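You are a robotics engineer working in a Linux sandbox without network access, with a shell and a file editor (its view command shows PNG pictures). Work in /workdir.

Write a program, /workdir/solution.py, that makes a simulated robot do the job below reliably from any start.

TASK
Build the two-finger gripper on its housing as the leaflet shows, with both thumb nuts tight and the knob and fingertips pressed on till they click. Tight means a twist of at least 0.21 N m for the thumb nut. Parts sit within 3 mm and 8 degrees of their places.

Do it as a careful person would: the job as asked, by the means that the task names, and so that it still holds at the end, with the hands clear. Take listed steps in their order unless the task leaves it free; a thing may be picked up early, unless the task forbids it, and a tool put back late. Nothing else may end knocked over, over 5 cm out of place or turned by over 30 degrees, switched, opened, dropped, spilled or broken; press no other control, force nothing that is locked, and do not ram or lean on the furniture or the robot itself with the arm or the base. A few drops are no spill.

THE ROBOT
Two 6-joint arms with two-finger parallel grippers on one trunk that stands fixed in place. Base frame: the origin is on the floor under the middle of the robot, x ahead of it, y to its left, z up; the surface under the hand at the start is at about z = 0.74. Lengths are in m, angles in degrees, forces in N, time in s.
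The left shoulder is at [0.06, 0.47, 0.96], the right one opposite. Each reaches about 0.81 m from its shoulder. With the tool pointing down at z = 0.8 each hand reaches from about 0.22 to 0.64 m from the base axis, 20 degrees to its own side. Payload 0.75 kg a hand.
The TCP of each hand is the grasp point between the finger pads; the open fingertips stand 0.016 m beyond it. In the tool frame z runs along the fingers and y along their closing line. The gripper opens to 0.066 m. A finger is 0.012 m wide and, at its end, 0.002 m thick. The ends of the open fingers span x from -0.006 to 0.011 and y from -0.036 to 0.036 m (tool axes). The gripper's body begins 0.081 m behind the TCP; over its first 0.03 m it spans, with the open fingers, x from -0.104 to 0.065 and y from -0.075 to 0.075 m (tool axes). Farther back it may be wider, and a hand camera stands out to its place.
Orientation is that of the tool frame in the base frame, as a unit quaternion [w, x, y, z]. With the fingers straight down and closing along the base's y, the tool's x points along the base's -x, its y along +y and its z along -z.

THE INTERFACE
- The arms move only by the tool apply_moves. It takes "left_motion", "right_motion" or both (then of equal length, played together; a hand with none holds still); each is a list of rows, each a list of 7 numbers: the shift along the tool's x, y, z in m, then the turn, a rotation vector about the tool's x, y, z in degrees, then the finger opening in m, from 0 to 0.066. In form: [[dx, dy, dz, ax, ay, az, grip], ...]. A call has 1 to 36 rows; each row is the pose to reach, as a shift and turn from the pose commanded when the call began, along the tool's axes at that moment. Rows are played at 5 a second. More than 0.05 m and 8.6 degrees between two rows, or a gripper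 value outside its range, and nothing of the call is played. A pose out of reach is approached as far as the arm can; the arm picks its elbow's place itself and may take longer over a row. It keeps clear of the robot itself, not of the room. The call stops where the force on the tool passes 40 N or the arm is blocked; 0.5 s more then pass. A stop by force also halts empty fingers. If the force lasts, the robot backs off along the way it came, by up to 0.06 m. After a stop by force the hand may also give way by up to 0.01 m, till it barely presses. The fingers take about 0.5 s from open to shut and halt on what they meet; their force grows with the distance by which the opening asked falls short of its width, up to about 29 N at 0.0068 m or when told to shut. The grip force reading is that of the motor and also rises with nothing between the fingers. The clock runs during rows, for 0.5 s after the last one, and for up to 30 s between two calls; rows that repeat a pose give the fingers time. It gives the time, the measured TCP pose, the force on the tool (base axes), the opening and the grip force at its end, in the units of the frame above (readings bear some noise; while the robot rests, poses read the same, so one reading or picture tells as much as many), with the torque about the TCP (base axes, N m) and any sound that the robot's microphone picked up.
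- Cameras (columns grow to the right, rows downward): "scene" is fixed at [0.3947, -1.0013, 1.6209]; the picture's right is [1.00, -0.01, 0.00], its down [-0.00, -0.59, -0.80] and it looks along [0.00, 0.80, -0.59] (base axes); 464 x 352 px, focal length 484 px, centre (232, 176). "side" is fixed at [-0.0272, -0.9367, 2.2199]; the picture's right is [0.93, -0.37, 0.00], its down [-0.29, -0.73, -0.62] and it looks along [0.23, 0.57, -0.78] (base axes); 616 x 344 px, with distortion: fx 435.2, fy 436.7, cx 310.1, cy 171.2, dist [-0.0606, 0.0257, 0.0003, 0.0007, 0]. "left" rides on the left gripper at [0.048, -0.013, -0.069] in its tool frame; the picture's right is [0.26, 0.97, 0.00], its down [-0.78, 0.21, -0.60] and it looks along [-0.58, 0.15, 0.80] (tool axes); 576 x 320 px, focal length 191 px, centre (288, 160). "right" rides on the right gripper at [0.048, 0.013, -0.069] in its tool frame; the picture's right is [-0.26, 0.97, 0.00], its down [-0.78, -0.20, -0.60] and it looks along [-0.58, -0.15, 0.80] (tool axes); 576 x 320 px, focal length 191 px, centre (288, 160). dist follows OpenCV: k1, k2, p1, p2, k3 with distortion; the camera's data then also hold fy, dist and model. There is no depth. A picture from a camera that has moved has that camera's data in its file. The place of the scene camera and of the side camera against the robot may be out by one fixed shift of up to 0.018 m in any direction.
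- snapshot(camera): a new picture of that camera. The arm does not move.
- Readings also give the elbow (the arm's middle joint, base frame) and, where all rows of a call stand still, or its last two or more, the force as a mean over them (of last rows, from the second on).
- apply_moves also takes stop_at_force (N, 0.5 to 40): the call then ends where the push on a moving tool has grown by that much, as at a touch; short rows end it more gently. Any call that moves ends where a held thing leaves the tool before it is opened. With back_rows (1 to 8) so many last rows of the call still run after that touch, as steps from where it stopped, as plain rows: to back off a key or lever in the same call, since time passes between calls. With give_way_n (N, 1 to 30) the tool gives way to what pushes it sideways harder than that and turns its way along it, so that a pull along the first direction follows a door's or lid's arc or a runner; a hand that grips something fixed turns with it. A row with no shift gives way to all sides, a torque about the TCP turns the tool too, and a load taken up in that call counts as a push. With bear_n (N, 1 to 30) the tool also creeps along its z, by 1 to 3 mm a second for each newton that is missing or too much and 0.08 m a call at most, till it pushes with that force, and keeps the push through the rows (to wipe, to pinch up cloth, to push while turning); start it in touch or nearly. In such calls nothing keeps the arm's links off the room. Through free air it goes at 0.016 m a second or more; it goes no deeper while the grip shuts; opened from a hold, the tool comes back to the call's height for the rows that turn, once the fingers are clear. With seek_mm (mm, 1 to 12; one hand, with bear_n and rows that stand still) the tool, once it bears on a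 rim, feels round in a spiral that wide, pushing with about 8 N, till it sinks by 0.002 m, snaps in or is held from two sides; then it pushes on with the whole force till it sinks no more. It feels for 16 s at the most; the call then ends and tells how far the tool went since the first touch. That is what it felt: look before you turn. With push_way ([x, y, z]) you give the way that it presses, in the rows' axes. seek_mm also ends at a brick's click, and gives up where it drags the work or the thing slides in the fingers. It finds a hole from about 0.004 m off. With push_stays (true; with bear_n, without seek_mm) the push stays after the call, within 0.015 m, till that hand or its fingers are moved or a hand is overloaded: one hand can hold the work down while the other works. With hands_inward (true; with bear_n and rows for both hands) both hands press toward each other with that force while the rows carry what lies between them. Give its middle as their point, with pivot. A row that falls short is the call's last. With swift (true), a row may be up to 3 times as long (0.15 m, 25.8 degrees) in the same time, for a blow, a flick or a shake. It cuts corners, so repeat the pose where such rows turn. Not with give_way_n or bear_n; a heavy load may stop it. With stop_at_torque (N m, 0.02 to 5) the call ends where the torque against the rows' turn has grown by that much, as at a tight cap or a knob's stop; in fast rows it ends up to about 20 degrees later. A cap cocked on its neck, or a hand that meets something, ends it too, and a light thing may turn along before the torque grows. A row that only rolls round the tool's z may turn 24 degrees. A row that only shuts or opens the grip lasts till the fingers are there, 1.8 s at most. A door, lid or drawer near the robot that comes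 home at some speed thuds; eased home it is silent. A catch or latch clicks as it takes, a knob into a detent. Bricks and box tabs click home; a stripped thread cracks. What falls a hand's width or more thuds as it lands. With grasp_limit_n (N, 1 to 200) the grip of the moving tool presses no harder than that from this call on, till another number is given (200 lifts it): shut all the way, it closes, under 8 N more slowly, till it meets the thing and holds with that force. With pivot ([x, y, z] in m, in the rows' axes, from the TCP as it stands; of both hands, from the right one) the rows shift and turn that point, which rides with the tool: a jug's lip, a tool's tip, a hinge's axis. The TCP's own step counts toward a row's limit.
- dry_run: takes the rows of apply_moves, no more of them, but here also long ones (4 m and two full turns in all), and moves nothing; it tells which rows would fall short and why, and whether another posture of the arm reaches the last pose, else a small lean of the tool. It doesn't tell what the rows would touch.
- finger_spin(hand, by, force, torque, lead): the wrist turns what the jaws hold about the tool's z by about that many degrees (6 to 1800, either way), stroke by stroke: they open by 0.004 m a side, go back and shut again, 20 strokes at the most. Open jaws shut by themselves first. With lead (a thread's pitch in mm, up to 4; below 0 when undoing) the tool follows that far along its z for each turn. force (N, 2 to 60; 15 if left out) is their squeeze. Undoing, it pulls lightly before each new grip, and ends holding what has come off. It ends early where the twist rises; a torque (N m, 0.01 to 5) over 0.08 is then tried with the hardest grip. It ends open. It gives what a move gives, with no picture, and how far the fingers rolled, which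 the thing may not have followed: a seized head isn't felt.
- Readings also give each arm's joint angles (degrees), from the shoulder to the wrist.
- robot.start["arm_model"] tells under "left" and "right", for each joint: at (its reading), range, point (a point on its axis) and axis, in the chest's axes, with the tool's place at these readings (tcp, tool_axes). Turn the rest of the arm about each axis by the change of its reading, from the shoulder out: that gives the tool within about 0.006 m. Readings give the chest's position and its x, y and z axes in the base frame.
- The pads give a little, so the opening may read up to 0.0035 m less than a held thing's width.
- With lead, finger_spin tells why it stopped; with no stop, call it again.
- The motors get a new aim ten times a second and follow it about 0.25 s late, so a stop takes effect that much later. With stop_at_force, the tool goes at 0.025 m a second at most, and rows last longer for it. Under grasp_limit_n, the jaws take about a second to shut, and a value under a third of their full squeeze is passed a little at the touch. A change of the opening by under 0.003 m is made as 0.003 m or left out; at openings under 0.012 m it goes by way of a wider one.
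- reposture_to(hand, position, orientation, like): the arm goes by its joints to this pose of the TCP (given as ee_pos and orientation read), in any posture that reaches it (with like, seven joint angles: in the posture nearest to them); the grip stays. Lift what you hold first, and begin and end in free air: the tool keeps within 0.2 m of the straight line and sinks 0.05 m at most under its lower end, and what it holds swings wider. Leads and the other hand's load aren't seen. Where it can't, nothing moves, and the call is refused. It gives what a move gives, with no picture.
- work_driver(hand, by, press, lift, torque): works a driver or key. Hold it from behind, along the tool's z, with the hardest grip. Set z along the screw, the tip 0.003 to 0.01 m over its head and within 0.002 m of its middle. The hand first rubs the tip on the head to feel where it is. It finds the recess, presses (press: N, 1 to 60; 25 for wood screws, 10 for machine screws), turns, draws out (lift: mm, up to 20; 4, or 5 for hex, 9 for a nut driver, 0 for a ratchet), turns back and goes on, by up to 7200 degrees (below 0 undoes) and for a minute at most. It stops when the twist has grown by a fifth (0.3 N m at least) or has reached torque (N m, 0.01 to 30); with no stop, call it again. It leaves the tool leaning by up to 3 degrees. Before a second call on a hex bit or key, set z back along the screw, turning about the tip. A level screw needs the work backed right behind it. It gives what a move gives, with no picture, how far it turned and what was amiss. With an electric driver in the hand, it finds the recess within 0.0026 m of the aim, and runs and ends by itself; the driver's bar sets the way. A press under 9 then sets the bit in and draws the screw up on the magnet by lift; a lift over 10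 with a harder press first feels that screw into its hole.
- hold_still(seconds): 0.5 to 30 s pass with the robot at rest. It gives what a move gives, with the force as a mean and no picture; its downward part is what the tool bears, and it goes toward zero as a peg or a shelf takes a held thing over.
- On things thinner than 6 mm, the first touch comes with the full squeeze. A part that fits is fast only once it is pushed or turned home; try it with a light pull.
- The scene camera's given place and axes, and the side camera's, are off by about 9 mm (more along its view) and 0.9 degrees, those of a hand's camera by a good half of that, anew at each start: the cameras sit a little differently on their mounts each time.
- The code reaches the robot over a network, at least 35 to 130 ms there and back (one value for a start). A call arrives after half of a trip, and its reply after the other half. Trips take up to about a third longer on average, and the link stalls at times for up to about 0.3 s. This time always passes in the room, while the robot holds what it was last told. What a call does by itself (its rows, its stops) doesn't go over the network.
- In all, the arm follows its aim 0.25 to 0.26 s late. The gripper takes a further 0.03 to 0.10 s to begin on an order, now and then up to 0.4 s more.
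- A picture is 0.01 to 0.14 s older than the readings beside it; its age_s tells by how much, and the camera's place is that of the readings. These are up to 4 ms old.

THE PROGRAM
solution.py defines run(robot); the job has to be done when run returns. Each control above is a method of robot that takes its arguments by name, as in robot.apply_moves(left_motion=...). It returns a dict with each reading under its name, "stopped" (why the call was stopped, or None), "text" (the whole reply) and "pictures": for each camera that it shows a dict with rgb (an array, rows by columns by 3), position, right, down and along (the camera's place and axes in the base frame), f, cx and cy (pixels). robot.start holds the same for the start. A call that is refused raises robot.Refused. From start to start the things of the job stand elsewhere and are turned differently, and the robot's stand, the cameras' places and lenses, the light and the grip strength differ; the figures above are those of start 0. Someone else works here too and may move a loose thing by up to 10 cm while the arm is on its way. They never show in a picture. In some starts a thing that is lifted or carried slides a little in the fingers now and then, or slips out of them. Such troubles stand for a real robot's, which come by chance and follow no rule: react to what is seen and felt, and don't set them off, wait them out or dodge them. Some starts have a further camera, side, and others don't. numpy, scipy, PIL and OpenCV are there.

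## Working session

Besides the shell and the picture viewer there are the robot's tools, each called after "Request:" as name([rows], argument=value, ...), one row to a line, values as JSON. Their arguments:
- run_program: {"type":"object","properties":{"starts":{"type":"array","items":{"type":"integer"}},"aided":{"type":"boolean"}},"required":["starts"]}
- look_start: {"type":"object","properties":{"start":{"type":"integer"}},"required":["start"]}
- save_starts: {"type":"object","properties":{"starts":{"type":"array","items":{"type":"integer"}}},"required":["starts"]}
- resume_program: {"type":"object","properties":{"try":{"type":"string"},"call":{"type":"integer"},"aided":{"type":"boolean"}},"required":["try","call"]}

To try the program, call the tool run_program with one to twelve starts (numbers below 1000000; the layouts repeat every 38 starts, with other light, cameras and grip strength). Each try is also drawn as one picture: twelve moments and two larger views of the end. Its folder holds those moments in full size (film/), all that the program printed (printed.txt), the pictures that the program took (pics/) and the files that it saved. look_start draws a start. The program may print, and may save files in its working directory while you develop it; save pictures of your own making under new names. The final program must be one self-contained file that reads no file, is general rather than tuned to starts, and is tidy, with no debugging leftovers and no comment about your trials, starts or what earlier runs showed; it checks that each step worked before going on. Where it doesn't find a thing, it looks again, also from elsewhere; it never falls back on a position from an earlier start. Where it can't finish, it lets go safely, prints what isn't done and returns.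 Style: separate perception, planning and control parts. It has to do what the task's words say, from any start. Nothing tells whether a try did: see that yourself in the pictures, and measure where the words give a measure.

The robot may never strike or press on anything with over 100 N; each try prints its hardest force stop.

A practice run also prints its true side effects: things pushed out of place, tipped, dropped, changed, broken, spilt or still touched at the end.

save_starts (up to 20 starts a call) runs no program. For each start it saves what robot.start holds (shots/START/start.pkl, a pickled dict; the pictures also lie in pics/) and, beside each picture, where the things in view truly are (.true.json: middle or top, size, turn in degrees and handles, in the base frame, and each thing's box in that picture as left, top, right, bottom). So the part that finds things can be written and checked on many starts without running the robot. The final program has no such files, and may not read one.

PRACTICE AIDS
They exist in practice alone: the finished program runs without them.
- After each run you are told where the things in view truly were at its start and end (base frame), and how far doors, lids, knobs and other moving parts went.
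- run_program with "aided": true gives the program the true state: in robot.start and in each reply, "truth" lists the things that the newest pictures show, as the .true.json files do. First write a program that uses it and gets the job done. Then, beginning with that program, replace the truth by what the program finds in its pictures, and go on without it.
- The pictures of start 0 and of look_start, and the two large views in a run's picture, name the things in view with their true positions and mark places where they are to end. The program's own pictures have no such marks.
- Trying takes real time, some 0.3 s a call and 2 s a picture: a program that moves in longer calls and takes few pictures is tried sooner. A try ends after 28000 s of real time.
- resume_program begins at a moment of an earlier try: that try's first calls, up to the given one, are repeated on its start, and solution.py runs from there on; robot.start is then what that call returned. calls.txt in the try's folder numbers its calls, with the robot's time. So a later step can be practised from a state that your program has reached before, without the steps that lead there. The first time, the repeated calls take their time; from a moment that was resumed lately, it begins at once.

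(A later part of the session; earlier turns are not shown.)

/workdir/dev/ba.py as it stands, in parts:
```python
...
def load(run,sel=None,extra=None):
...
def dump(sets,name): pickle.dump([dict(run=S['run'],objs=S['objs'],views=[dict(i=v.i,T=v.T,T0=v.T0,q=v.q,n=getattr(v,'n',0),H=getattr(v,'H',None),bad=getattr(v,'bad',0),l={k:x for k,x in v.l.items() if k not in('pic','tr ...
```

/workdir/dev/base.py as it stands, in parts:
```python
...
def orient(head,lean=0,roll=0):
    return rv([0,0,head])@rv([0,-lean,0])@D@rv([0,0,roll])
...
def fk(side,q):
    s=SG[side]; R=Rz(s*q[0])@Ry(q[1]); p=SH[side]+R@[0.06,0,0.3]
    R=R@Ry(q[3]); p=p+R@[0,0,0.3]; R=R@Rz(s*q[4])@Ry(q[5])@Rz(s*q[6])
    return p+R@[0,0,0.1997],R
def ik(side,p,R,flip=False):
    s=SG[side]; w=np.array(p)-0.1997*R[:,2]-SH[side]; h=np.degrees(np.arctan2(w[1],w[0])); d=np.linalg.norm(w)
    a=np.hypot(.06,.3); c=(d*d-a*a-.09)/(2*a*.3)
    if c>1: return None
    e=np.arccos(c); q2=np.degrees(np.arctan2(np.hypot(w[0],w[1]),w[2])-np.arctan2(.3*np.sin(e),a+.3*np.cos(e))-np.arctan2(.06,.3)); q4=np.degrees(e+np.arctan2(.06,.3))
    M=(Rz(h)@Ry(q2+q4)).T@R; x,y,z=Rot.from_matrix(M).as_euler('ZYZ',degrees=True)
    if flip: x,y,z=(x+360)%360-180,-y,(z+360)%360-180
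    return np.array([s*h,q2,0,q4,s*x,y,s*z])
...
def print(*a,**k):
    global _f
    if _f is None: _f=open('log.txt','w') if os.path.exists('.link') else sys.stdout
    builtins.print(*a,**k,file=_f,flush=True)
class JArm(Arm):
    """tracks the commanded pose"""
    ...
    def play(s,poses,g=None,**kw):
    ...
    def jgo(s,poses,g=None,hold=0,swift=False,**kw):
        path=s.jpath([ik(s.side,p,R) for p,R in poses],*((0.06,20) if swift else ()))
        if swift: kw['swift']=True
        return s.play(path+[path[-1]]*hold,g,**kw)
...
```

View /workdir/v/a.png

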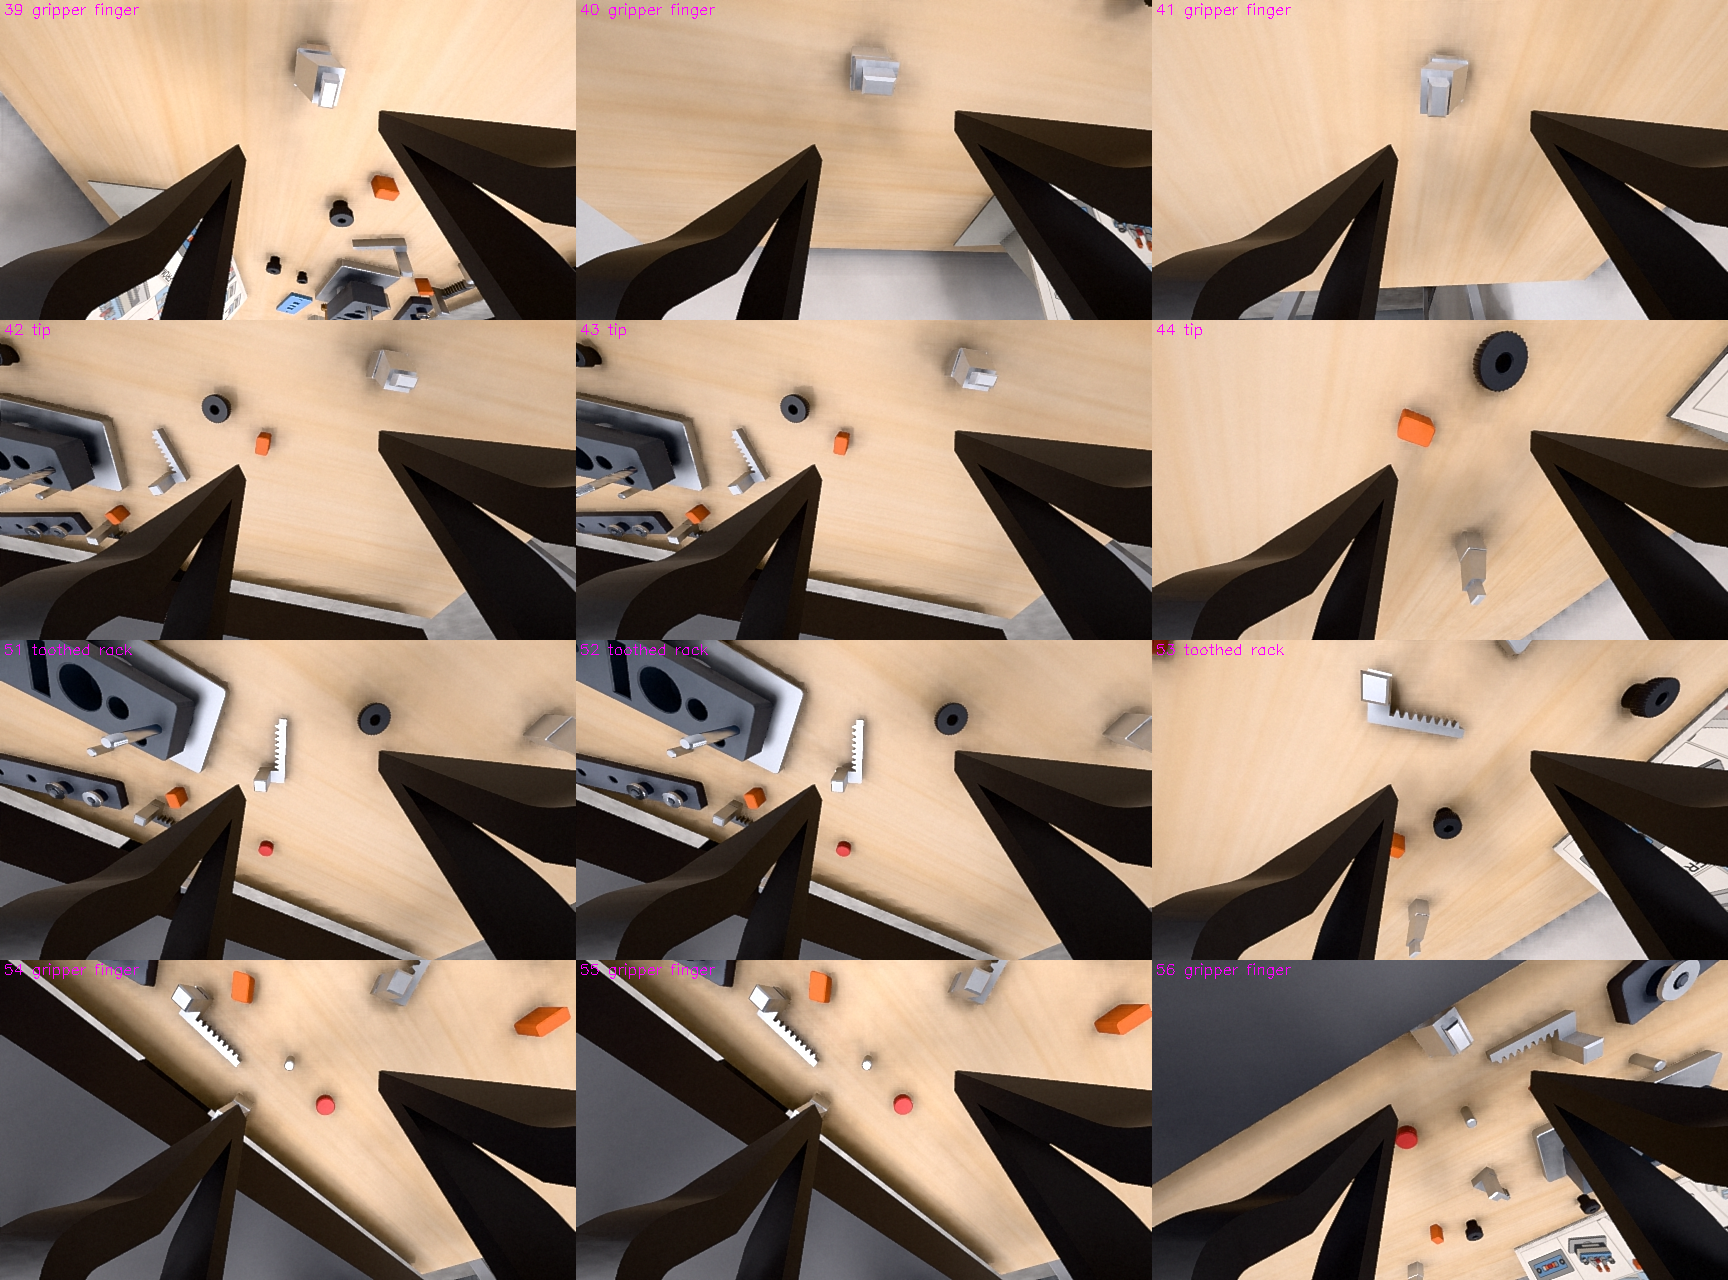

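View /workdir/v/b.png

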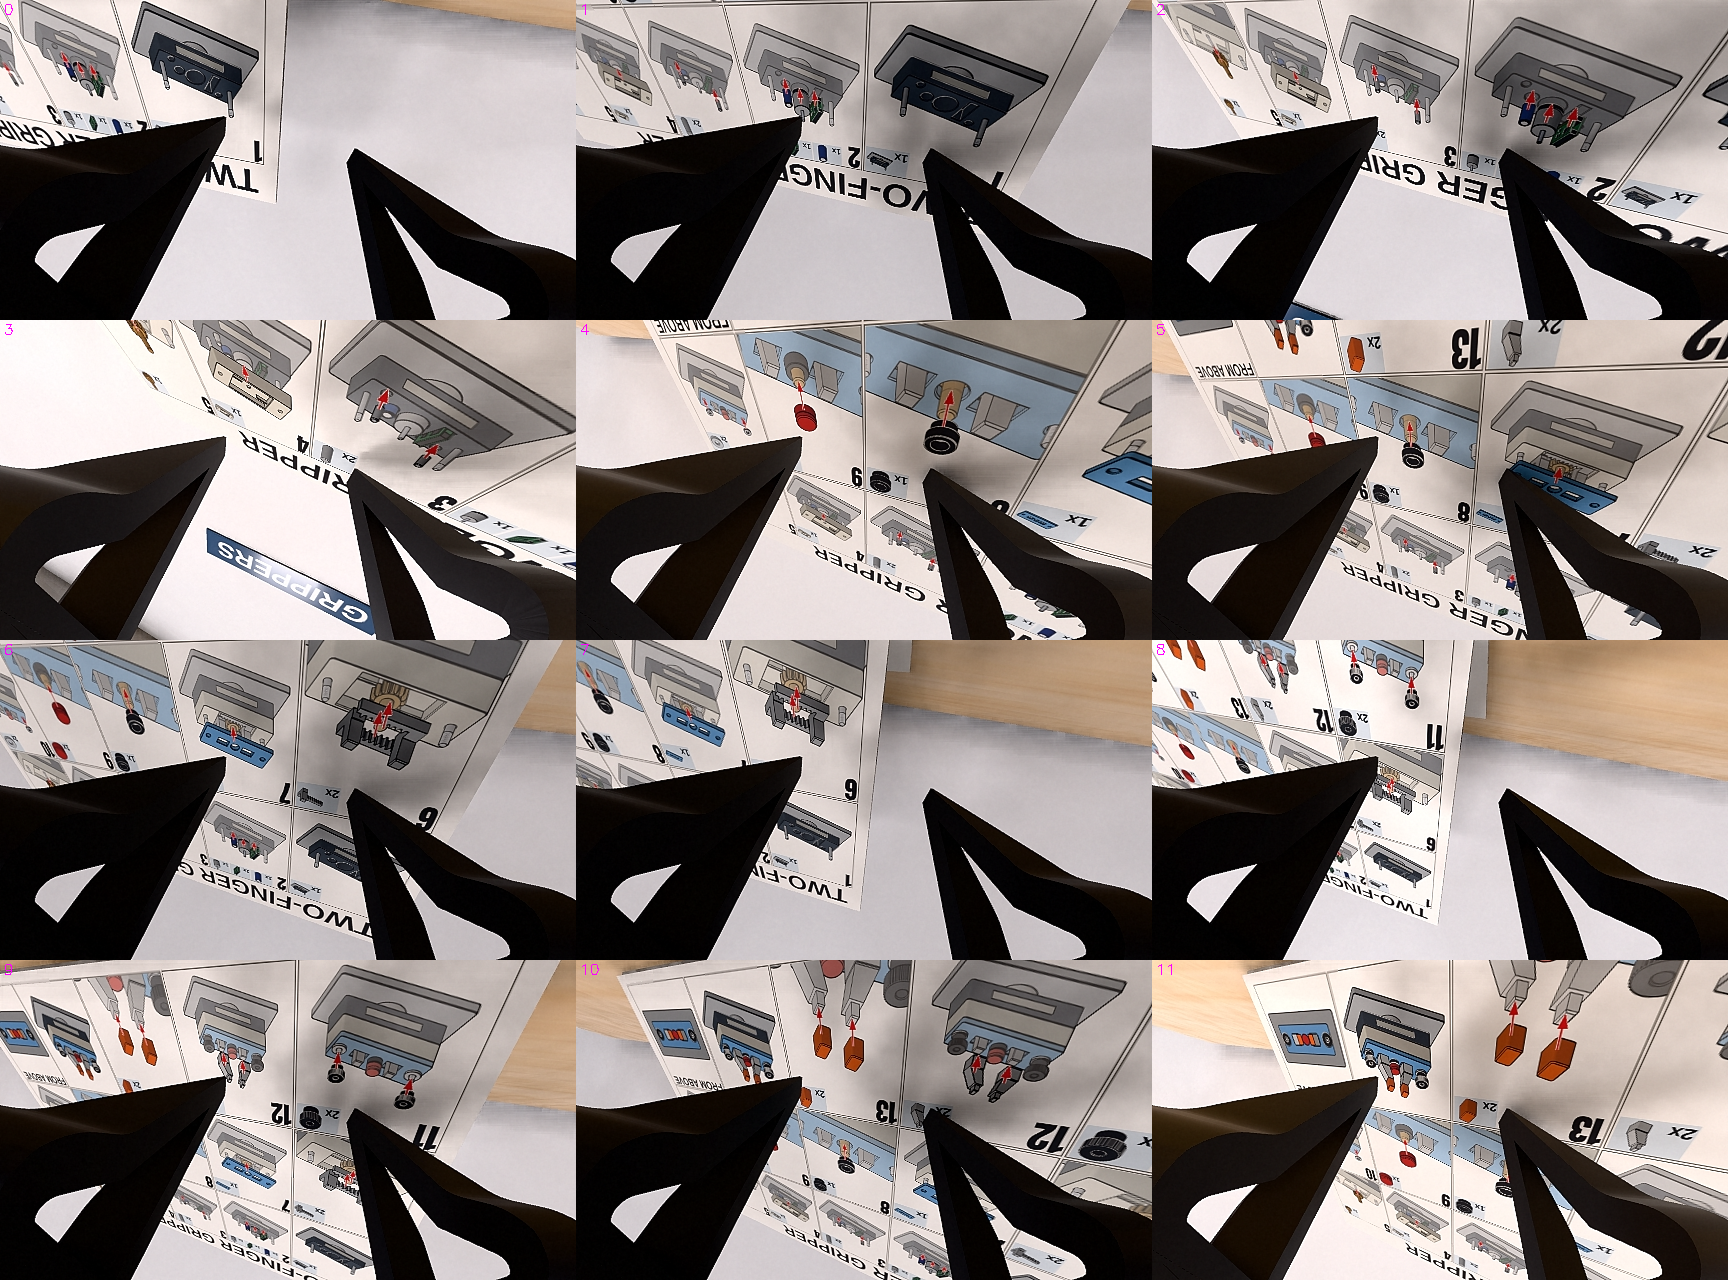

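```bash
cd /workdir; cat > dev/t5.py <<'E'
exec(open('dev/base.py').read())
def jac(side,q):
    p,R=fk(side,q); J=[]
    for j in (0,1,3,4,5,6):
        d=np.array(q,float); d[j]+=1e-3; p2,R2=fk(side,d)
        J.append(np.r_[p2-p,Rot.from_matrix(R2@R.T).as_rotvec()]/np.radians(1e-3))
    return np.array(J).T
for run in('009_start15','009_start4','009_start10'):
    L=pickle.load(open(f'runs/{run}/log.pkl','rb'))
    for side in('left','right'):
        A=[];B=[]
        for l in L:
            if l['side']!=side: continue
            qc=ik(side,l['cp'],l['cR']); qm=ik(side,l['p'],l['R'])
            if qc is None or qm is None: continue
            tau=jac(side,qm).T@np.r_[l['F'],l['M']]
            A.append((qm-qc)[[0,1,3,4,5,6]]);B.append(tau)
        A=np.array(A);B=np.array(B)
        s=''
        for j in range(6):
            k,c=np.polyfit(A[:,j],B[:,j],1); r=B[:,j]-k*A[:,j]-c
            s+=' | %.3f %+.2f r%.2f [%.2f %.2f]'%(k,c,r.std(),B[:,j].min(),B[:,j].max())
        print(run,side,s)
E
python3 dev/t5.py; tail -30 runs/009_start15/log.txt | cut -c1-260
```

```text
009_start15 left  | 0.788 -0.04 r0.29 [-0.93 0.80] | -0.242 +0.46 r0.81 [-1.25 2.08] | 2.769 +0.83 r1.55 [-3.19 3.01] | -0.084 -0.02 r0.10 [-0.24 0.26] | -1.648 +1.04 r1.11 [-2.52 2.12] | 0.013 +0.00 r0.03 [-0.09 0.07]
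009_start15 right  | 1.043 -0.02 r0.37 [-0.81 0.93] | -0.860 +1.41 r1.20 [-2.41 2.67] | 1.100 +0.78 r2.31 [-3.76 3.66] | -0.165 +0.00 r0.12 [-0.23 0.31] | -0.854 +0.71 r1.88 [-3.39 3.08] | 0.008 +0.00 r0.03 [-0.09 0.09]
009_start4 left  | 1.479 -0.02 r0.42 [-1.36 1.36] | -0.666 +0.93 r1.09 [-2.07 2.72] | 1.682 -0.17 r2.07 [-3.67 3.73] | 0.091 +0.01 r0.11 [-0.36 0.20] | -0.910 +0.40 r1.69 [-3.00 2.96] | 0.005 +0.01 r0.03 [-0.08 0.07]
009_start4 right  | 0.265 +0.16 r0.31 [-0.86 0.87] | -0.361 +0.53 r0.77 [-1.57 1.80] | 2.705 +0.23 r1.35 [-2.91 3.41] | -0.070 +0.04 r0.13 [-0.29 0.33] | -2.016 +1.27 r1.07 [-2.24 2.43] | 0.026 +0.00 r0.03 [-0.06 0.06]
009_start10 left  | 0.413 -0.01 r0.36 [-0.87 1.03] | -0.444 +0.92 r1.02 [-1.65 1.96] | 1.291 +0.43 r1.99 [-3.38 3.18] | 0.051 +0.01 r0.11 [-0.26 0.27] | -1.810 +0.98 r1.49 [-2.97 2.59] | 0.033 -0.00 r0.03 [-0.08 0.07]
009_start10 right  | 0.788 -0.01 r0.46 [-1.44 1.09] | -0.782 +1.25 r1.13 [-2.28 2.78] | 0.947 +1.02 r2.23 [-3.62 3.93] | 0.016 +0.01 r0.08 [-0.19 0.21] | -0.005 -0.08 r1.80 [-3.13 3.07] | 0.011 +0.00 r0.03 [-0.06 0.08]
t 188.9 dt 0.9 right [0.3907 0.0376 0.8586] rv [ 3.8 -7.5 56.4] F [3.9, 5.1, 0.4] M [-0.04, 0.03, -0.03] g 0.0659 0.1 q [57.0, 54.6, 0.0, 40.9, -0.3, 76.4, 0.5] None []
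t 190.2 dt 0.8 right [0.3924 0.0363 0.8586] rv [ 3.8 -7.5 56.4] F [2.6, 5.5, 0.2] M [-0.04, 0.01, -0.01] g 0.0659 0.1 q [56.8, 54.6, 0.0, 40.9, -0.3, 76.4, 0.4] None []
t 191.4 dt 0.8 right [0.3964 0.0338 0.8588] rv [ 3.8 -7.5 56.3] F [3.2, 5.6, -0.4] M [-0.08, 0.02, 0.01] g 0.0659 0.1 q [56.3, 54.6, 0.0, 40.9, -0.2, 76.4, -0.1] None []
t 192.6 dt 0.7 right [0.3964 0.0337 0.8589] rv [ 3.8 -7.5 56.3] F [0.7, 1.6, -1.2] M [0.07, -0.04, -0.02] g 0.0659 0.0 q [56.3, 54.6, 0.0, 40.9, -0.2, 76.5, -0.1] None []
t 193.8 dt 0.8 right [0.3961 0.034  0.8592] rv [ 3.8 -7.5 56.3] F [-0.8, -1.6, -1.2] M [0.06, -0.05, 0.01] g 0.0659 0.0 q [56.4, 54.6, 0.0, 40.9, -0.2, 76.5, -0.1] None []
t 195.0 dt 0.8 right [0.3943 0.0354 0.8596] rv [ 3.8 -7.6 56.3] F [1.5, 2.0, -1.2] M [0.01, -0.04, 0.01] g 0.0659 0.1 q [56.6, 54.5, 0.0, 40.9, -0.2, 76.5, 0.2] None []
t 196.3 dt 0.8 right [0.3922 0.0366 0.8596] rv [ 3.9 -7.5 56.3] F [0.0, -0.5, -1.3] M [0.07, -0.1, -0.03] g 0.0659 0.1 q [56.8, 54.5, 0.0, 40.8, -0.2, 76.5, 0.4] None []
t 197.5 dt 0.8 right [0.3922 0.0365 0.8599] rv [ 3.9 -7.5 56.3] F [-3.4, -5.0, -2.0] M [0.15, -0.11, -0.02] g 0.0659 0.0 q [56.8, 54.5, 0.0, 40.8, -0.2, 76.6, 0.3] None []
t 198.7 dt 1.2 right [0.3929 0.0361 0.8682] rv [ 3.8 -7.3 56.3] F [-4.5, -6.5, -3.1] M [0.16, -0.1, -0.03] g 0.0659 0.1 q [56.7, 54.5, 0.0, 39.3, -0.2, 78.3, 0.3] None []
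t 199.9 dt 0.9 right [0.3932 0.0367 0.8695] rv [ 3.8 -7.5 56.3] F [-5.0, -5.6, -1.9] M [0.03, -0.07, 0.01] g 0.0659 0.2 q [56.7, 54.5, 0.0, 39.1, -0.2, 78.4, 0.3] None []
t 201.1 dt 1.0 right [0.3938 0.0374 0.8698] rv [ 4.1 -7.8 56.3] F [4.1, 7.5, 1.2] M [-0.14, 0.11, 0.0] g 0.0659 0.1 q [56.7, 54.5, 0.0, 39.0, -0.2, 78.1, 0.3] None []
t 202.3 dt 1.0 right [0.3941 0.0376 0.8686] rv [ 4.1 -7.9 56.3] F [6.2, 9.2, 1.4] M [-0.16, 0.07, 0.0] g 0.0659 0.0 q [56.7, 54.5, 0.0, 39.3, -0.2, 77.7, 0.3] None []
t 203.5 dt 0.8 right [0.3939 0.037  0.8649] rv [ 4.1 -7.8 56.3] F [5.6, 9.7, 1.6] M [-0.19, 0.1, -0.03] g 0.0659 0.0 q [56.7, 54.5, 0.0, 40.0, -0.2, 77.2, 0.3] None []
t 204.8 dt 0.7 right [0.3941 0.0371 0.8641] rv [ 4.1 -7.9 56.3] F [-0.7, -0.1, 0.1] M [-0.09, 0.05, -0.02] g 0.0659 0.1 q [56.7, 54.5, 0.0, 40.1, -0.2, 76.9, 0.3] None []
t 206.0 dt 0.8 right [0.3947 0.0378 0.8633] rv [ 4.2 -8.1 56.3] F [4.0, 7.3, 1.0] M [-0.17, 0.12, -0.02] g 0.0659 0.1 q [56.7, 54.5, 0.0, 40.4, -0.2, 76.4, 0.3] None []
t 207.2 dt 0.8 right [0.3944 0.0372 0.8622] rv [ 4.2 -7.9 56.3] F [4.9, 8.7, 0.2] M [-0.11, 0.02, 0.0] g 0.0659 0.1 q [56.7, 54.4, 0.0, 40.6, -0.2, 76.3, 0.3] None []
t 208.4 dt 0.8 right [0.3944 0.0371 0.8621] rv [ 4.2 -7.9 56.3] F [1.1, 1.0, -0.5] M [0.12, -0.09, 0.0] g 0.0659 0.0 q [56.7, 54.4, 0.0, 40.6, -0.2, 76.4, 0.3] None []
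t 209.6 dt 0.8 right [0.3935 0.0354 0.8622] rv [ 3.8 -7.5 56.3] F [-5.0, -7.5, -1.8] M [0.12, -0.13, -0.02] g 0.0659 0.0 q [56.7, 54.4, 0.0, 40.6, -0.2, 76.9, 0.3] None []
t 210.8 dt 0.7 right [0.3936 0.0358 0.8638] rv [ 3.8 -7.5 56.3] F [-5.4, -7.9, -2.1] M [0.17, -0.11, 0.01] g 0.0659 0.2 q [56.7, 54.4, 0.0, 40.3, -0.2, 77.2, 0.3] None []
t 212.0 dt 0.8 right [0.3942 0.0367 0.8643] rv [ 4.1 -7.9 56.3] F [6.3, 8.0, 2.2] M [-0.15, 0.12, -0.04] g 0.0659 0.0 q [56.6, 54.4, 0.0, 40.3, -0.2, 76.9, 0.3] None []
t 213.4 dt 0.9 right [0.3938 0.0365 0.8625] rv [ 4.3 -7.5 52.8] F [4.1, 5.9, 0.1] M [-0.12, 0.08, 0.0] g 0.0659 0.1 q [56.6, 54.4, 0.0, 40.6, 0.0, 76.7, 3.7] None []
t 214.6 dt 0.8 right [0.394  0.0366 0.8626] rv [ 4.3 -7.6 53.3] F [2.7, 6.3, 1.0] M [-0.15, 0.1, -0.02] g 0.0659 0.1 q [56.6, 54.4, 0.0, 40.6, 0.0, 76.6, 3.3] None []
t 215.8 dt 0.8 right [0.3936 0.0363 0.8604] rv [ 4.3 -7.6 54.1] F [6.4, 11.3, 0.6] M [-0.14, 0.08, -0.03] g 0.0659 0.1 q [56.6, 54.4, 0.0, 41.0, 0.0, 76.3, 2.3] None []
t 217.0 dt 0.9 right [0.3936 0.0362 0.8602] rv [ 4.2 -7.6 55.5] F [6.1, 9.1, 0.5] M [-0.18, 0.11, -0.02] g 0.0659 0.1 q [56.6, 54.3, 0.0, 41.1, 0.0, 76.2, 1.0] None []
t 218.3 dt 0.8 right [0.3936 0.0361 0.8602] rv [ 4.2 -7.8 56.5] F [1.1, 4.5, 0.3] M [-0.08, 0.02, -0.01] g 0.0659 0.2 q [56.6, 54.3, 0.0, 41.2, 0.0, 76.2, 0.0] None []
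t 219.5 dt 0.8 right [0.3933 0.035  0.8579] rv [ 3.8 -7.7 59.4] F [-3.7, -5.9, -3.1] M [0.14, -0.07, -0.01] g 0.0659 0.1 q [56.6, 54.3, 0.0, 41.6, -0.1, 75.9, -2.9] None []
t 220.7 dt 0.8 right [0.3936 0.0344 0.8586] rv [ 3.6 -7.5 58.5] F [-2.2, -2.6, -2.4] M [0.03, -0.01, 0.01] g 0.0659 0.3 q [56.6, 54.3, 0.0, 41.5, -0.3, 76.3, -1.9] None []
t 221.9 dt 0.8 right [0.3929 0.0353 0.859 ] rv [ 4.1 -7.5 57.7] F [4.0, 6.0, -0.5] M [-0.16, 0.05, 0.0] g 0.0659 0.1 q [56.6, 54.3, 0.0, 41.5, 0.1, 76.1, -1.2] None []
t 223.1 dt 0.7 right [0.3931 0.0348 0.86  ] rv [ 3.9 -7.5 56.8] F [-5.3, -7.8, -2.3] M [0.21, -0.05, 0.02] g 0.0659 0.0 q [56.6, 54.3, 0.0, 41.3, -0.1, 76.4, -0.3] None []
t 227.1 dt 2.8 right [ 0.3033 -0.4496  1.0227] rv [0.2 0.3 0.3] F [5.2, 0.7, 2.2] M [0.09, -0.21, 0.01] g 0.0659 0.0 q [4.6, -21.0, 0.0, 118.5, 0.3, 82.9, 4.2] None []
```

```bash
cd /workdir; cat dev/base.py > solution.py; cat >> solution.py <<'E'
I6=[0,1,3,4,5,6]
def run(robot):
    A=JArm(robot,'right'); A.show=lambda dt=0:None
    R=[]
    def qm(): return ik('right',A.p,A.R)
    def go(qs,tag='',**kw):
        o=A.play([fk('right',q) for q in qs],**kw); R.append((tag,qs[-1].copy(),qm(),o['right_contact_force'],o['right_moment'],o['time']))
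        print(tag,'cmd',(qs[-1]-q0)[I6].round(2),'meas',(qm()-q0)[I6].round(2),'F',o['right_contact_force'],o['right_moment'],o['time'],o['stopped'])
    p0,R0=np.array([.40,-.05,.93]),orient(50,8,0)
    A.jgo([(p0,R0)]); q0=ik('right',p0,R0); print(q0)
    for j,amp in ((1,4),(3,3),(5,2),(0,1.2),(4,2),(6,2)):
        for a in list(np.linspace(0,1,5)[1:])+list(np.linspace(1,-1,9)[1:])+list(np.linspace(-1,0,5)[1:]):
            q=q0.copy(); q[j]+=a*amp; go([q],'j%d'%j)
    amp=np.array([.6,2.5,0,1.5,1.2,1.2,1.0])
    rng=np.random.default_rng(0)
    for n,rep in ((8,1),(6,2),(16,1)):
        for t in range(3):
            go([q0+amp*rng.choice([-1,1],7)*1.2],'off')
            qs=[]
            for i in range(n): qs+=[q0+amp*(-1)**(i+t)*(1-i/n)]*rep
            go(qs+[q0],'dither%d_%d'%(n,rep))
    pickle.dump(R,open('r.pkl','wb'))
E
```

```text
(no output)
```

Request:
run_program(starts=[15])

```text
start 15: the program crashed; ended at 86 s after 99 calls; force stops 0; side effects: none; picture: runs/010_start15/film.png
truly, at the start (base frame, m): gripper housing middle [0.396, 0.038, 0.792], turned -90.0 degrees; motor middle [0.288, 0.251, 0.772], turned -118.0 degrees; driver board middle [0.36, 0.454, 0.756], turned -9.0 degrees; capacitor middle [0.199, 0.27, 0.756], turned -19.0 degrees; rack guide middle [0.333, 0.349, 0.755], turned -9.0 degrees; gripper cover middle [0.479, 0.238, 0.744], turned -98.0 degrees; pinion middle [0.395, 0.205, 0.76], turned 32.0 degrees; guide bush middle [0.494, 0.038, 0.748], turned 177.0 degrees; dowel pin middle [0.28, -0.113, 0.753], turned -48.0 degrees; toothed rack middle [0.251, -0.041, 0.76], turned 89.0 degrees; thick washer middle [0.233, 0.099, 0.766], turned -74.0 degrees; gripper finger middle [0.196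, -0.106, 0.772], turned -82.0 degrees; dowel pin middle [0.315, 0.057, 0.753], turned 16.0 degrees; toothed rack middle [0.412, -0.12, 0.76], turned -154.0 degrees; thick washer middle [0.246, 0.055, 0.766], turned -74.0 degrees; gripper finger middle [0.561, -0.343, 0.772], turned 4.0 degrees
truly, at the end (base frame, m): gripper housing middle [0.396, 0.038, 0.792], turned -90.0 degrees; motor middle [0.288, 0.251, 0.772], turned -118.0 degrees; driver board middle [0.36, 0.454, 0.756], turned -9.0 degrees; capacitor middle [0.199, 0.27, 0.756], turned -19.0 degrees; rack guide middle [0.333, 0.349, 0.755], turned -9.0 degrees; gripper cover middle [0.479, 0.238, 0.744], turned -98.0 degrees; pinion middle [0.395, 0.205, 0.76], turned 32.0 degrees; guide bush middle [0.494, 0.038, 0.748], turned 177.0 degrees; dowel pin middle [0.28, -0.113, 0.753], turned -48.0 degrees; toothed rack middle [0.251, -0.041, 0.76], turned 89.0 degrees; thick washer middle [0.233, 0.099, 0.766], turned -74.0 degrees; gripper finger middle [0.196, -0.106, 0.772], turned -82.0 degrees; dowel pin middle [0.315, 0.057, 0.753], turned 16.0 degrees; toothed rack middle [0.412, -0.12, 0.76], turned -154.0 degrees; thick washer middle [0.246, 0.055, 0.766], turned -74.0 degrees; gripper finger middle [0.561, -0.343, 0.772], turned 4.0 degrees
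Traceback (most recent call last):
  File "solution.py", line 125, in run
    go(qs+[q0],'dither%d_%d'%(n,rep))
    ~~^^^^^^^^^^^^^^^^^^^^^^^^^^^^^^^
  File "solution.py", line 111, in go
    o=A.play([fk('right',q) for q in qs],**kw); R.append((tag,qs[-1].copy(),qm(),o['right_contact_force'],o['right_moment'],o['time']))
  File "solution.py", line 85, in play
    o=s.rows(rows,**kw)
  File "solution.py", line 21, in rows
    s.o=s.r.apply_moves(**{s.side+'_motion':[list(map(float,r)) for r in rows]},**kw)
        ~~~~~~~~~~~~~~~^^^^^^^^^^^^^^^^^^^^^^^^^^^^^^^^^^^^^^^^^^^^^^^^^^^^^^^^^^^^^^
Refused: row 2 steps farther than a row can; nothing moved
```

```bash
cd /workdir; cut -c1-200 runs/010_start15/log.txt | sed 's/  */ /g'
```

```text
[51.0637 33.7374 0. 65.5465 -0.155 72.7175 1.0994]
j1 cmd [0. 1. 0. 0. 0. 0.] meas [ 0.08 0.83 -0.57 0.06 1.01 -0.08] F [-2.9, -2.9, 0.7] [-0.11, 0.11, -0.03] 3.0 None
j1 cmd [0. 2. 0. 0. 0. 0.] meas [ 0.09 1.93 -0.62 -0.06 1.06 -0.1 ] F [-4.0, -4.8, -0.6] [-0.01, -0.06, 0.01] 3.8 None
j1 cmd [0. 3. 0. 0. 0. 0.] meas [ 0.1 2.73 -0.62 -0.07 1.03 -0.09] F [-1.1, -1.3, 1.5] [-0.08, 0.13, 0.01] 4.6 None
j1 cmd [0. 4. 0. 0. 0. 0.] meas [ 0.12 3.57 -0.57 -0.02 0.74 -0.08] F [0.9, 1.9, 1.7] [-0.08, 0.09, 0.02] 5.5 None
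j1 cmd [0. 3. 0. 0. 0. 0.] meas [ 0.07 3.64 -0.56 -0.02 1.17 -0.12] F [-2.6, -2.9, 0.2] [0.01, 0.02, -0.04] 6.5 None
j1 cmd [0. 2. 0. 0. 0. 0.] meas [ 0.07 3.54 -0.37 -0.02 0.83 -0.13] F [3.1, 3.8, -0.4] [-0.07, 0.1, -0.03] 7.4 None
j1 cmd [0. 1. 0. 0. 0. 0.] meas [ 0.05 3.41 -0.45 0.09 0.99 -0.17] F [-1.5, -1.6, -4.0] [0.12, -0.11, 0.01] 8.2 None
j1 cmd [0. 0. 0. 0. 0. 0.] meas [ 0.1 2.09 -0.57 -0.01 0.94 -0.1 ] F [4.2, 6.1, -1.1] [-0.07, 0.07, -0.02] 9.1 None
j1 cmd [ 0. -1. 0. 0. 0. 0.] meas [ 0.12 1.12 -0.57 -0.11 0.93 -0. ] F [4.1, 5.9, -0.5] [-0.1, 0.03, 0.04] 9.9 None
j1 cmd [ 0. -2. 0. 0. 0. 0.] meas [ 0.07 0.19 -0.61 0.06 0.93 -0.1 ] F [4.7, 5.5, -0.9] [-0.05, 0.07, -0.03] 10.8 None
j1 cmd [ 0. -3. 0. 0. 0. 0.] meas [ 0.04 -0.81 -0.74 -0.03 1.08 -0.16] F [3.8, 5.0, -1.5] [-0.08, 0.06, 0.0] 11.6 None
j1 cmd [ 0. -4. 0. 0. 0. 0.] meas [ 0.08 -1.89 -0.56 -0.07 0.85 -0.15] F [5.3, 7.1, 0.8] [-0.12, 0.07, -0.05] 12.5 None
j1 cmd [ 0. -3. 0. 0. 0. 0.] meas [ 0.02 -1.93 -0.59 0. 0.77 -0.33] F [2.1, 2.2, -0.9] [0.11, -0.06, -0.05] 13.3 None
j1 cmd [ 0. -2. 0. 0. 0. 0.] meas [ 0.01 -1.91 -0.56 0.01 0.71 -0.34] F [3.8, 3.3, 2.8] [-0.18, 0.08, 0.01] 14.2 None
j1 cmd [ 0. -1. 0. 0. 0. 0.] meas [ 0.03 -1.27 -0.53 0.03 0.92 -0.18] F [-1.9, -3.7, 0.7] [-0.02, 0.01, -0.01] 15.0 None
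j1 cmd [0. 0. 0. 0. 0. 0.] meas [ 0.02 -0.44 -0.42 0.03 0.75 -0.19] F [-2.4, -2.3, 1.5] [0.02, 0.01, -0.01] 15.9 None
j3 cmd [0. 0. 0.75 0. 0. 0. ] meas [ 0.01 -0.02 -0.37 0.02 1.06 -0.15] F [-0.8, 0.9, 0.9] [0.14, -0.13, -0.01] 16.8 None
j3 cmd [0. 0. 1.5 0. 0. 0. ] meas [ 0.04 0.11 0.2 0.01 1.11 -0.12] F [-0.3, -1.2, 1.1] [0.09, -0.03, -0.03] 17.6 None
j3 cmd [0. 0. 2.25 0. 0. 0. ] meas [ 0.03 0.05 1.36 0. 0.79 -0.23] F [1.0, 1.7, 3.1] [0.0, 0.02, -0.03] 18.4 None
j3 cmd [0. 0. 3. 0. 0. 0.] meas [-0.02 0.06 2.15 0.11 0.72 -0.25] F [3.0, 3.4, 2.5] [-0.09, 0.06, 0.02] 19.3 None
j3 cmd [0. 0. 2.25 0. 0. 0. ] meas [ 0.01 0.15 2.23 -0. 0.59 -0.19] F [-0.2, -1.1, 0.7] [-0.1, 0.15, 0.01] 20.1 None
j3 cmd [0. 0. 1.5 0. 0. 0. ] meas [ 0.01 0.2 0.99 -0.04 1.16 -0.34] F [-6.5, -7.3, -2.5] [0.14, -0.07, 0.0] 21.0 None
j3 cmd [0. 0. 0.75 0. 0. 0. ] meas [ 0.02 0.07 1.01 0.12 0.82 -0.26] F [-5.0, -5.0, 0.6] [-0.16, 0.14, -0.02] 21.8 None
j3 cmd [0. 0. 0. 0. 0. 0.] meas [ 0.02 0.22 -0.6 0.12 1.25 -0.16] F [-6.2, -8.2, -1.6] [0.1, -0.13, 0.01] 22.6 None
j3 cmd [ 0. 0. -0.75 0. 0. 0. ] meas [-0. 0.23 -1.41 0.08 1.43 -0.22] F [-6.1, -8.4, -2.2] [0.03, -0.04, 0.01] 23.5 None
j3 cmd [ 0. 0. -1.5 0. 0. 0. ] meas [-0.02 0.28 -2.29 0.05 1.4 -0.34] F [-5.1, -7.1, -1.4] [0.04, -0.01, -0.01] 24.4 None
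j3 cmd [ 0. 0. -2.25 0. 0. 0. ] meas [ 0.02 0.3 -2.55 -0.06 1.17 -0.32] F [-5.3, -6.0, -1.6] [-0.19, 0.11, -0.02] 25.2 None
j3 cmd [ 0. 0. -3. 0. 0. 0.] meas [ 0.05 0.28 -3.73 -0.06 1.34 -0.19] F [-6.7, -8.2, -2.1] [0.14, -0.13, 0.01] 26.1 None
j3 cmd [ 0. 0. -2.25 0. 0. 0. ] meas [-0.01 0.32 -3.51 -0.05 1.08 -0.25] F [2.8, 2.4, 2.0] [0.02, -0.03, 0.0] 26.9 None
j3 cmd [ 0. 0. -1.5 0. 0. 0. ] meas [-0.02 0.32 -2.68 -0.05 1.02 -0.36] F [2.8, 2.9, 2.1] [0.02, 0.04, -0.03] 27.8 None
j3 cmd [ 0. 0. -0.75 0. 0. 0. ] meas [ 0. 0.34 -1.84 -0.06 0.94 -0.29] F [0.6, 1.6, 1.6] [0.09, -0.04, -0.01] 28.6 None
j3 cmd [0. 0. 0. 0. 0. 0.] meas [ 0.02 0.31 -1.28 -0.07 0.92 -0.27] F [3.6, 3.0, 1.6] [0.13, -0.08, 0.0] 29.4 None
j5 cmd [0. 0. 0. 0. 0.5 0. ] meas [ 0.03 0.48 -1.46 -0.09 1.95 -0.21] F [-2.2, -3.4, 0.2] [0.13, -0.11, 0.02] 30.3 None
j5 cmd [0. 0. 0. 0. 1. 0.] meas [ 0.03 0.38 -1.22 0.06 1.87 -0.14] F [0.0, 0.7, 1.1] [0.13, -0.14, 0.0] 31.1 None
j5 cmd [0. 0. 0. 0. 1.5 0. ] meas [ 0.05 0.35 -1.11 0.06 2.55 -0.22] F [-3.0, -3.9, 0.4] [0.14, -0.1, 0.01] 32.0 None
j5 cmd [0. 0. 0. 0. 2. 0.] meas [ 0.04 0.41 -1.01 0.06 2.65 -0.24] F [1.4, 2.8, 1.7] [-0.04, 0.07, 0.01] 32.8 None
j5 cmd [0. 0. 0. 0. 1.5 0. ] meas [ 0.04 0.38 -1.01 -0.05 2.73 -0.21] F [-0.3, -0.1, 0.7] [-0.13, 0.1, 0.0] 33.6 None
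j5 cmd [0. 0. 0. 0. 1. 0.] meas [-0.01 0.46 -1.15 0.02 2.38 -0.27] F [-2.4, -1.6, 1.1] [-0.09, 0.16, 0.02] 34.5 None
j5 cmd [0. 0. 0. 0. 0.5 0. ] meas [ 0.03 0.42 -1.04 0.12 2. -0.26] F [-0.4, -1.0, 1.2] [-0.18, 0.07, 0.0] 35.4 None
j5 cmd [0. 0. 0. 0. 0. 0.] meas [ 0.01 0.45 -1.07 0.13 1.49 -0.33] F [-0.6, -0.6, 0.7] [-0.11, 0.15, -0.06] 36.2 None
j5 cmd [ 0. 0. 0. 0. -0.5 0. ] meas [ 0.02 0.38 -0.97 0.08 0.84 -0.31] F [0.2, 2.1, 1.5] [-0.11, 0.16, 0.03] 37.0 None
j5 cmd [ 0. 0. 0. 0. -1. 0.] meas [-0. 0.49 -1.11 0.09 0.36 -0.33] F [0.4, 2.3, 2.3] [-0.12, 0.14, -0.05] 37.9 None
j5 cmd [ 0. 0. 0. 0. -1.5 0. ] meas [-0.01 0.45 -0.98 0.05 -0.34 -0.33] F [2.7, 3.1, 2.4] [-0.12, 0.12, 0.0] 38.7 None
j5 cmd [ 0. 0. 0. 0. -2. 0.] meas [-0. 0.55 -1.13 -0.1 -0.86 -0.33] F [2.2, 3.7, 2.4] [-0.12, 0.12, 0.0] 39.6 None
j5 cmd [ 0. 0. 0. 0. -1.5 0. ] meas [ 0.03 0.44 -0.9 -0.01 -0.52 -0.32] F [-3.6, -3.9, -0.8] [0.1, -0.1, 0.0] 40.5 None
j5 cmd [ 0. 0. 0. 0. -1. 0.] meas [ 0.02 0.45 -0.89 -0.07 -0.38 -0.16] F [1.2, 0.2, 0.4] [0.17, -0.11, 0.0] 41.3 None
j5 cmd [ 0. 0. 0. 0. -0.5 0. ] meas [-0.02 0.5 -0.97 0.2 0.16 -0.37] F [0.2, 0.8, 0.3] [0.14, -0.15, -0.02] 42.1 None
j5 cmd [0. 0. 0. 0. 0. 0.] meas [ 0.01 0.47 -0.91 0.25 0.49 -0.35] F [-0.5, 0.0, 0.7] [0.15, -0.14, 0.02] 43.0 None
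j0 cmd [0.3 0. 0. 0. 0. 0. ] meas [ 0.07 0.5 -0.89 -0.05 0.95 0.03] F [0.0, -1.2, -0.3] [0.12, -0.06, 0.0] 43.9 None
j0 cmd [0.6 0. 0. 0. 0. 0. ] meas [ 0.37 0.59 -1.09 0.1 1.12 -0.16] F [-1.9, -1.5, -0.1] [0.06, -0.08, -0.01] 44.7 None
j0 cmd [0.9 0. 0. 0. 0. 0. ] meas [ 0.71 0.55 -1.04 0.08 1.11 -0.13] F [-1.4, -3.2, -0.4] [0.09, -0.1, -0.02] 45.6 None
j0 cmd [1.2 0. 0. 0. 0. 0. ] meas [ 0.98 0.54 -1.01 0.06 1.08 -0.22] F [1.5, 1.8, 1.0] [-0.03, 0.04, 0.02] 46.4 None
j0 cmd [0.9 0. 0. 0. 0. 0. ] meas [ 0.98 0.51 -0.94 0.06 1.04 -0.21] F [-1.6, -1.6, -0.4] [0.04, -0.08, -0.03] 47.2 None
j0 cmd [0.6 0. 0. 0. 0. 0. ] meas [ 0.72 0.53 -0.96 0.08 1.04 -0.22] F [1.2, 1.6, 1.4] [0.02, -0.02, 0.0] 48.1 None
j0 cmd [0.3 0. 0. 0. 0. 0. ] meas [ 0.4 0.52 -0.91 -0.01 1.05 -0.12] F [-1.1, -0.4, -0.4] [0.06, -0.08, 0.01] 49.0 None
j0 cmd [0. 0. 0. 0. 0. 0.] meas [ 0.19 0.56 -0.92 0. 1.02 -0.12] F [-2.5, -2.1, -0.4] [0.09, -0.06, 0.05] 49.9 None
j0 cmd [-0.3 0. 0. 0. 0. 0. ] meas [-0.11 0.52 -0.87 0.03 1.01 -0.16] F [0.2, -0.5, 0.1] [0.07, -0.06, -0.01] 50.7 None
j0 cmd [-0.6 0. 0. 0. 0. 0. ] meas [-0.45 0.47 -0.79 0.04 0.99 -0.1 ] F [0.1, -0.3, -0.2] [0.06, -0.05, 0.03] 51.6 None
j0 cmd [-0.9 0. 0. 0. 0. 0. ] meas [-0.74 0.49 -0.75 0.07 0.93 -0.14] F [-2.3, -1.9, -0.6] [0.1, -0.09, -0.03] 52.4 None
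j0 cmd [-1.2 0. 0. 0. 0. 0. ] meas [-0.98 0.48 -0.79 0.07 0.98 -0.02] F [-2.1, -1.0, -0.3] [0.11, -0.13, 0.01] 53.2 None
j0 cmd [-0.9 0. 0. 0. 0. 0. ] meas [-1.02 0.57 -0.97 0.03 1.22 -0.15] F [-1.6, -2.1, -0.2] [0.12, -0.13, 0.0] 54.1 None
j0 cmd [-0.6 0. 0. 0. 0. 0. ] meas [-0.76 0.49 -0.82 0.01 1.15 -0.04] F [-2.0, -2.8, -1.1] [0.11, -0.14, 0.0] 55.0 None
j0 cmd [-0.3 0. 0. 0. 0. 0. ] meas [-0.47 0.66 -1.09 0.04 1.35 -0.12] F [-0.7, -1.6, -0.8] [0.07, -0.08, 0.04] 55.8 None
j0 cmd [0. 0. 0. 0. 0. 0.] meas [-0.18 0.63 -1.04 0.02 1.33 0.02] F [-1.1, -2.0, -0.3] [0.04, -0.07, -0.05] 56.7 None
j4 cmd [0. 0. 0. 0.5 0. 0. ] meas [-0.17 0.59 -0.87 0.23 1.09 -0.01] F [4.3, 5.0, 1.5] [-0.16, 0.07, 0.0] 57.5 None
j4 cmd [0. 0. 0. 1. 0. 0.] meas [-0.16 0.54 -0.65 0.86 0.89 0.01] F [2.5, 2.9, 0.7] [0.02, -0.01, 0.01] 58.4 None
j4 cmd [0. 0. 0. 1.5 0. 0. ] meas [-0.1 0.57 -0.74 1.38 0.95 -0.05] F [-2.2, -3.8, -2.3] [0.09, -0.09, -0.03] 59.2 None
j4 cmd [0. 0. 0. 2. 0. 0.] meas [-0.14 0.58 -0.75 2.07 1.01 -0.13] F [-1.0, -1.3, -0.7] [0.11, -0.11, 0.03] 60.1 None
j4 cmd [0. 0. 0. 1.5 0. 0. ] meas [-0.12 0.56 -0.72 1.8 0.99 -0.05] F [1.8, 2.0, 0.9] [-0.05, 0.11, 0.03] 60.9 None
j4 cmd [0. 0. 0. 1. 0. 0.] meas [-0.12 0.57 -0.72 1.28 0.99 -0.04] F [2.0, 1.9, 1.3] [-0.06, 0.11, 0.0] 61.8 None
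j4 cmd [0. 0. 0. 0.5 0. 0. ] meas [-0.11 0.58 -0.72 0.75 0.96 -0.02] F [0.4, -0.6, 0.0] [-0.08, 0.11, 0.01] 62.6 None
j4 cmd [0. 0. 0. 0. 0. 0.] meas [-0.07 0.63 -0.77 0.27 1.06 0.08] F [3.6, 3.9, 1.6] [-0.1, 0.12, 0.02] 63.5 None
j4 cmd [ 0. 0. 0. -0.5 0. 0. ] meas [-0.06 0.65 -0.69 -0.2 1.06 -0.07] F [-3.8, -3.7, -1.2] [0.11, -0.04, -0.04] 64.3 None
j4 cmd [ 0. 0. 0. -1. 0. 0.] meas [-0.03 0.61 -0.66 -1.09 1.12 -0.04] F [0.0, 0.4, 0.0] [-0.05, 0.08, 0.04] 65.1 None
j4 cmd [ 0. 0. 0. -1.5 0. 0. ] meas [-0.05 0.61 -0.64 -1.31 1.2 0.08] F [-4.0, -4.4, -2.0] [0.17, -0.1, 0.02] 66.0 None
j4 cmd [ 0. 0. 0. -2. 0. 0.] meas [-0.05 0.63 -0.7 -2.09 1.23 0. ] F [-0.6, -1.9, -1.2] [0.0, 0.05, 0.0] 66.8 None
j4 cmd [ 0. 0. 0. -1.5 0. 0. ] meas [-0.08 0.64 -0.75 -1.83 1.27 0.06] F [0.1, -2.1, -0.1] [-0.06, 0.0, -0.01] 67.7 None
j4 cmd [ 0. 0. 0. -1. 0. 0.] meas [-0.04 0.53 -0.58 -1.1 1.11 0.05] F [-3.1, -3.8, -1.1] [0.02, -0.06, 0.0] 68.6 None
j4 cmd [ 0. 0. 0. -0.5 0. 0. ] meas [-0.01 0.59 -0.69 -0.95 1.21 0.14] F [-2.5, -3.2, -1.2] [-0.02, -0.05, -0.02] 69.5 None
j4 cmd [0. 0. 0. 0. 0. 0.] meas [-0.05 0.61 -0.54 -0.25 0.59 0. ] F [4.3, 5.0, 1.5] [-0.17, 0.06, -0.02] 70.3 None
j6 cmd [0. 0. 0. 0. 0. 0.5] meas [ 0.01 0.57 -0.39 -0.29 0.48 0.54] F [4.9, 6.2, 2.3] [-0.15, 0.06, 0.01] 71.2 None
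j6 cmd [0. 0. 0. 0. 0. 1.] meas [-0.04 0.52 -0.31 -0.15 0.77 0.87] F [-3.1, -4.0, -1.6] [0.07, -0.08, 0.02] 72.0 None
j6 cmd [0. 0. 0. 0. 0. 1.5] meas [-0.02 0.53 -0.32 0.2 0.71 1.17] F [-0.7, -1.4, -1.4] [0.02, -0.11, 0.03] 72.9 None
j6 cmd [0. 0. 0. 0. 0. 2.] meas [-0.02 0.64 -0.54 0.06 0.88 1.61] F [2.8, 3.1, 1.3] [-0.11, 0.15, 0.01] 73.7 None
j6 cmd [0. 0. 0. 0. 0. 1.5] meas [-0.02 0.63 -0.49 0.06 0.85 1.6 ] F [2.4, 2.9, 1.5] [-0.11, 0.14, -0.01] 74.6 None
j6 cmd [0. 0. 0. 0. 0. 1.] meas [-0.01 0.55 -0.33 0.02 0.66 1.37] F [2.9, 5.0, 2.2] [-0.14, 0.15, -0.01] 75.4 None
j6 cmd [0. 0. 0. 0. 0. 0.5] meas [ 0. 0.57 -0.36 -0.15 0.76 0.76] F [-0.7, -1.0, -0.6] [0.16, -0.09, -0.05] 76.3 None
j6 cmd [0. 0. 0. 0. 0. 0.] meas [ 0.01 0.56 -0.37 0.06 0.83 -0.01] F [-1.8, -2.3, -0.6] [0.07, -0.06, 0.01] 77.1 None
j6 cmd [ 0. 0. 0. 0. 0. -0.5] meas [ 0. 0.51 -0.28 0.18 0.74 -0.19] F [-1.4, -1.8, -0.7] [0.02, -0.11, 0.05] 78.0 None
j6 cmd [ 0. 0. 0. 0. 0. -1.] meas [-0. 0.59 -0.4 -0.12 0.93 -0.54] F [0.9, 0.6, 1.2] [-0.07, 0.11, -0.01] 79.0 None
j6 cmd [ 0. 0. 0. 0. 0. -1.5] meas [ 0.02 0.53 -0.34 0.1 0.73 -1.54] F [-2.8, -4.2, -1.0] [0.14, -0.06, 0.03] 80.1 None
j6 cmd [ 0. 0. 0. 0. 0. -2.] meas [ 0.01 0.55 -0.41 0.18 0.88 -1.98] F [-2.4, -3.4, -1.8] [0.03, -0.04, -0.02] 80.9 None
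j6 cmd [ 0. 0. 0. 0. 0. -1.5] meas [ 0.04 0.53 -0.39 0. 0.82 -1.65] F [0.2, 0.3, 1.5] [-0.12, 0.12, 0.01] 81.8 None
j6 cmd [ 0. 0. 0. 0. 0. -1.] meas [ 0.04 0.6 -0.53 0.14 0.95 -1.43] F [-2.6, -3.3, -1.3] [0.04, -0.1, 0.04] 82.6 None
j6 cmd [ 0. 0. 0. 0. 0. -0.5] meas [ 0.01 0.51 -0.37 0.11 0.63 -0.79] F [-0.4, -1.6, -0.6] [0.1, -0.04, 0.04] 83.7 None
j6 cmd [0. 0. 0. 0. 0. 0.] meas [ 0.04 0.59 -0.49 -0.09 1.13 -0.19] F [-0.1, -0.5, -0.7] [-0.07, 0.11, 0.0] 84.6 None
off cmd [ 0.72 3. -1.8 -1.44 -1.44 -1.2 ] meas [ 0.58 2.77 -1.69 -1.02 -0.18 -1.13] F [-7.4, -8.1, -0.1] [-0.12, 0.12, 0.0] 85.5 None
```

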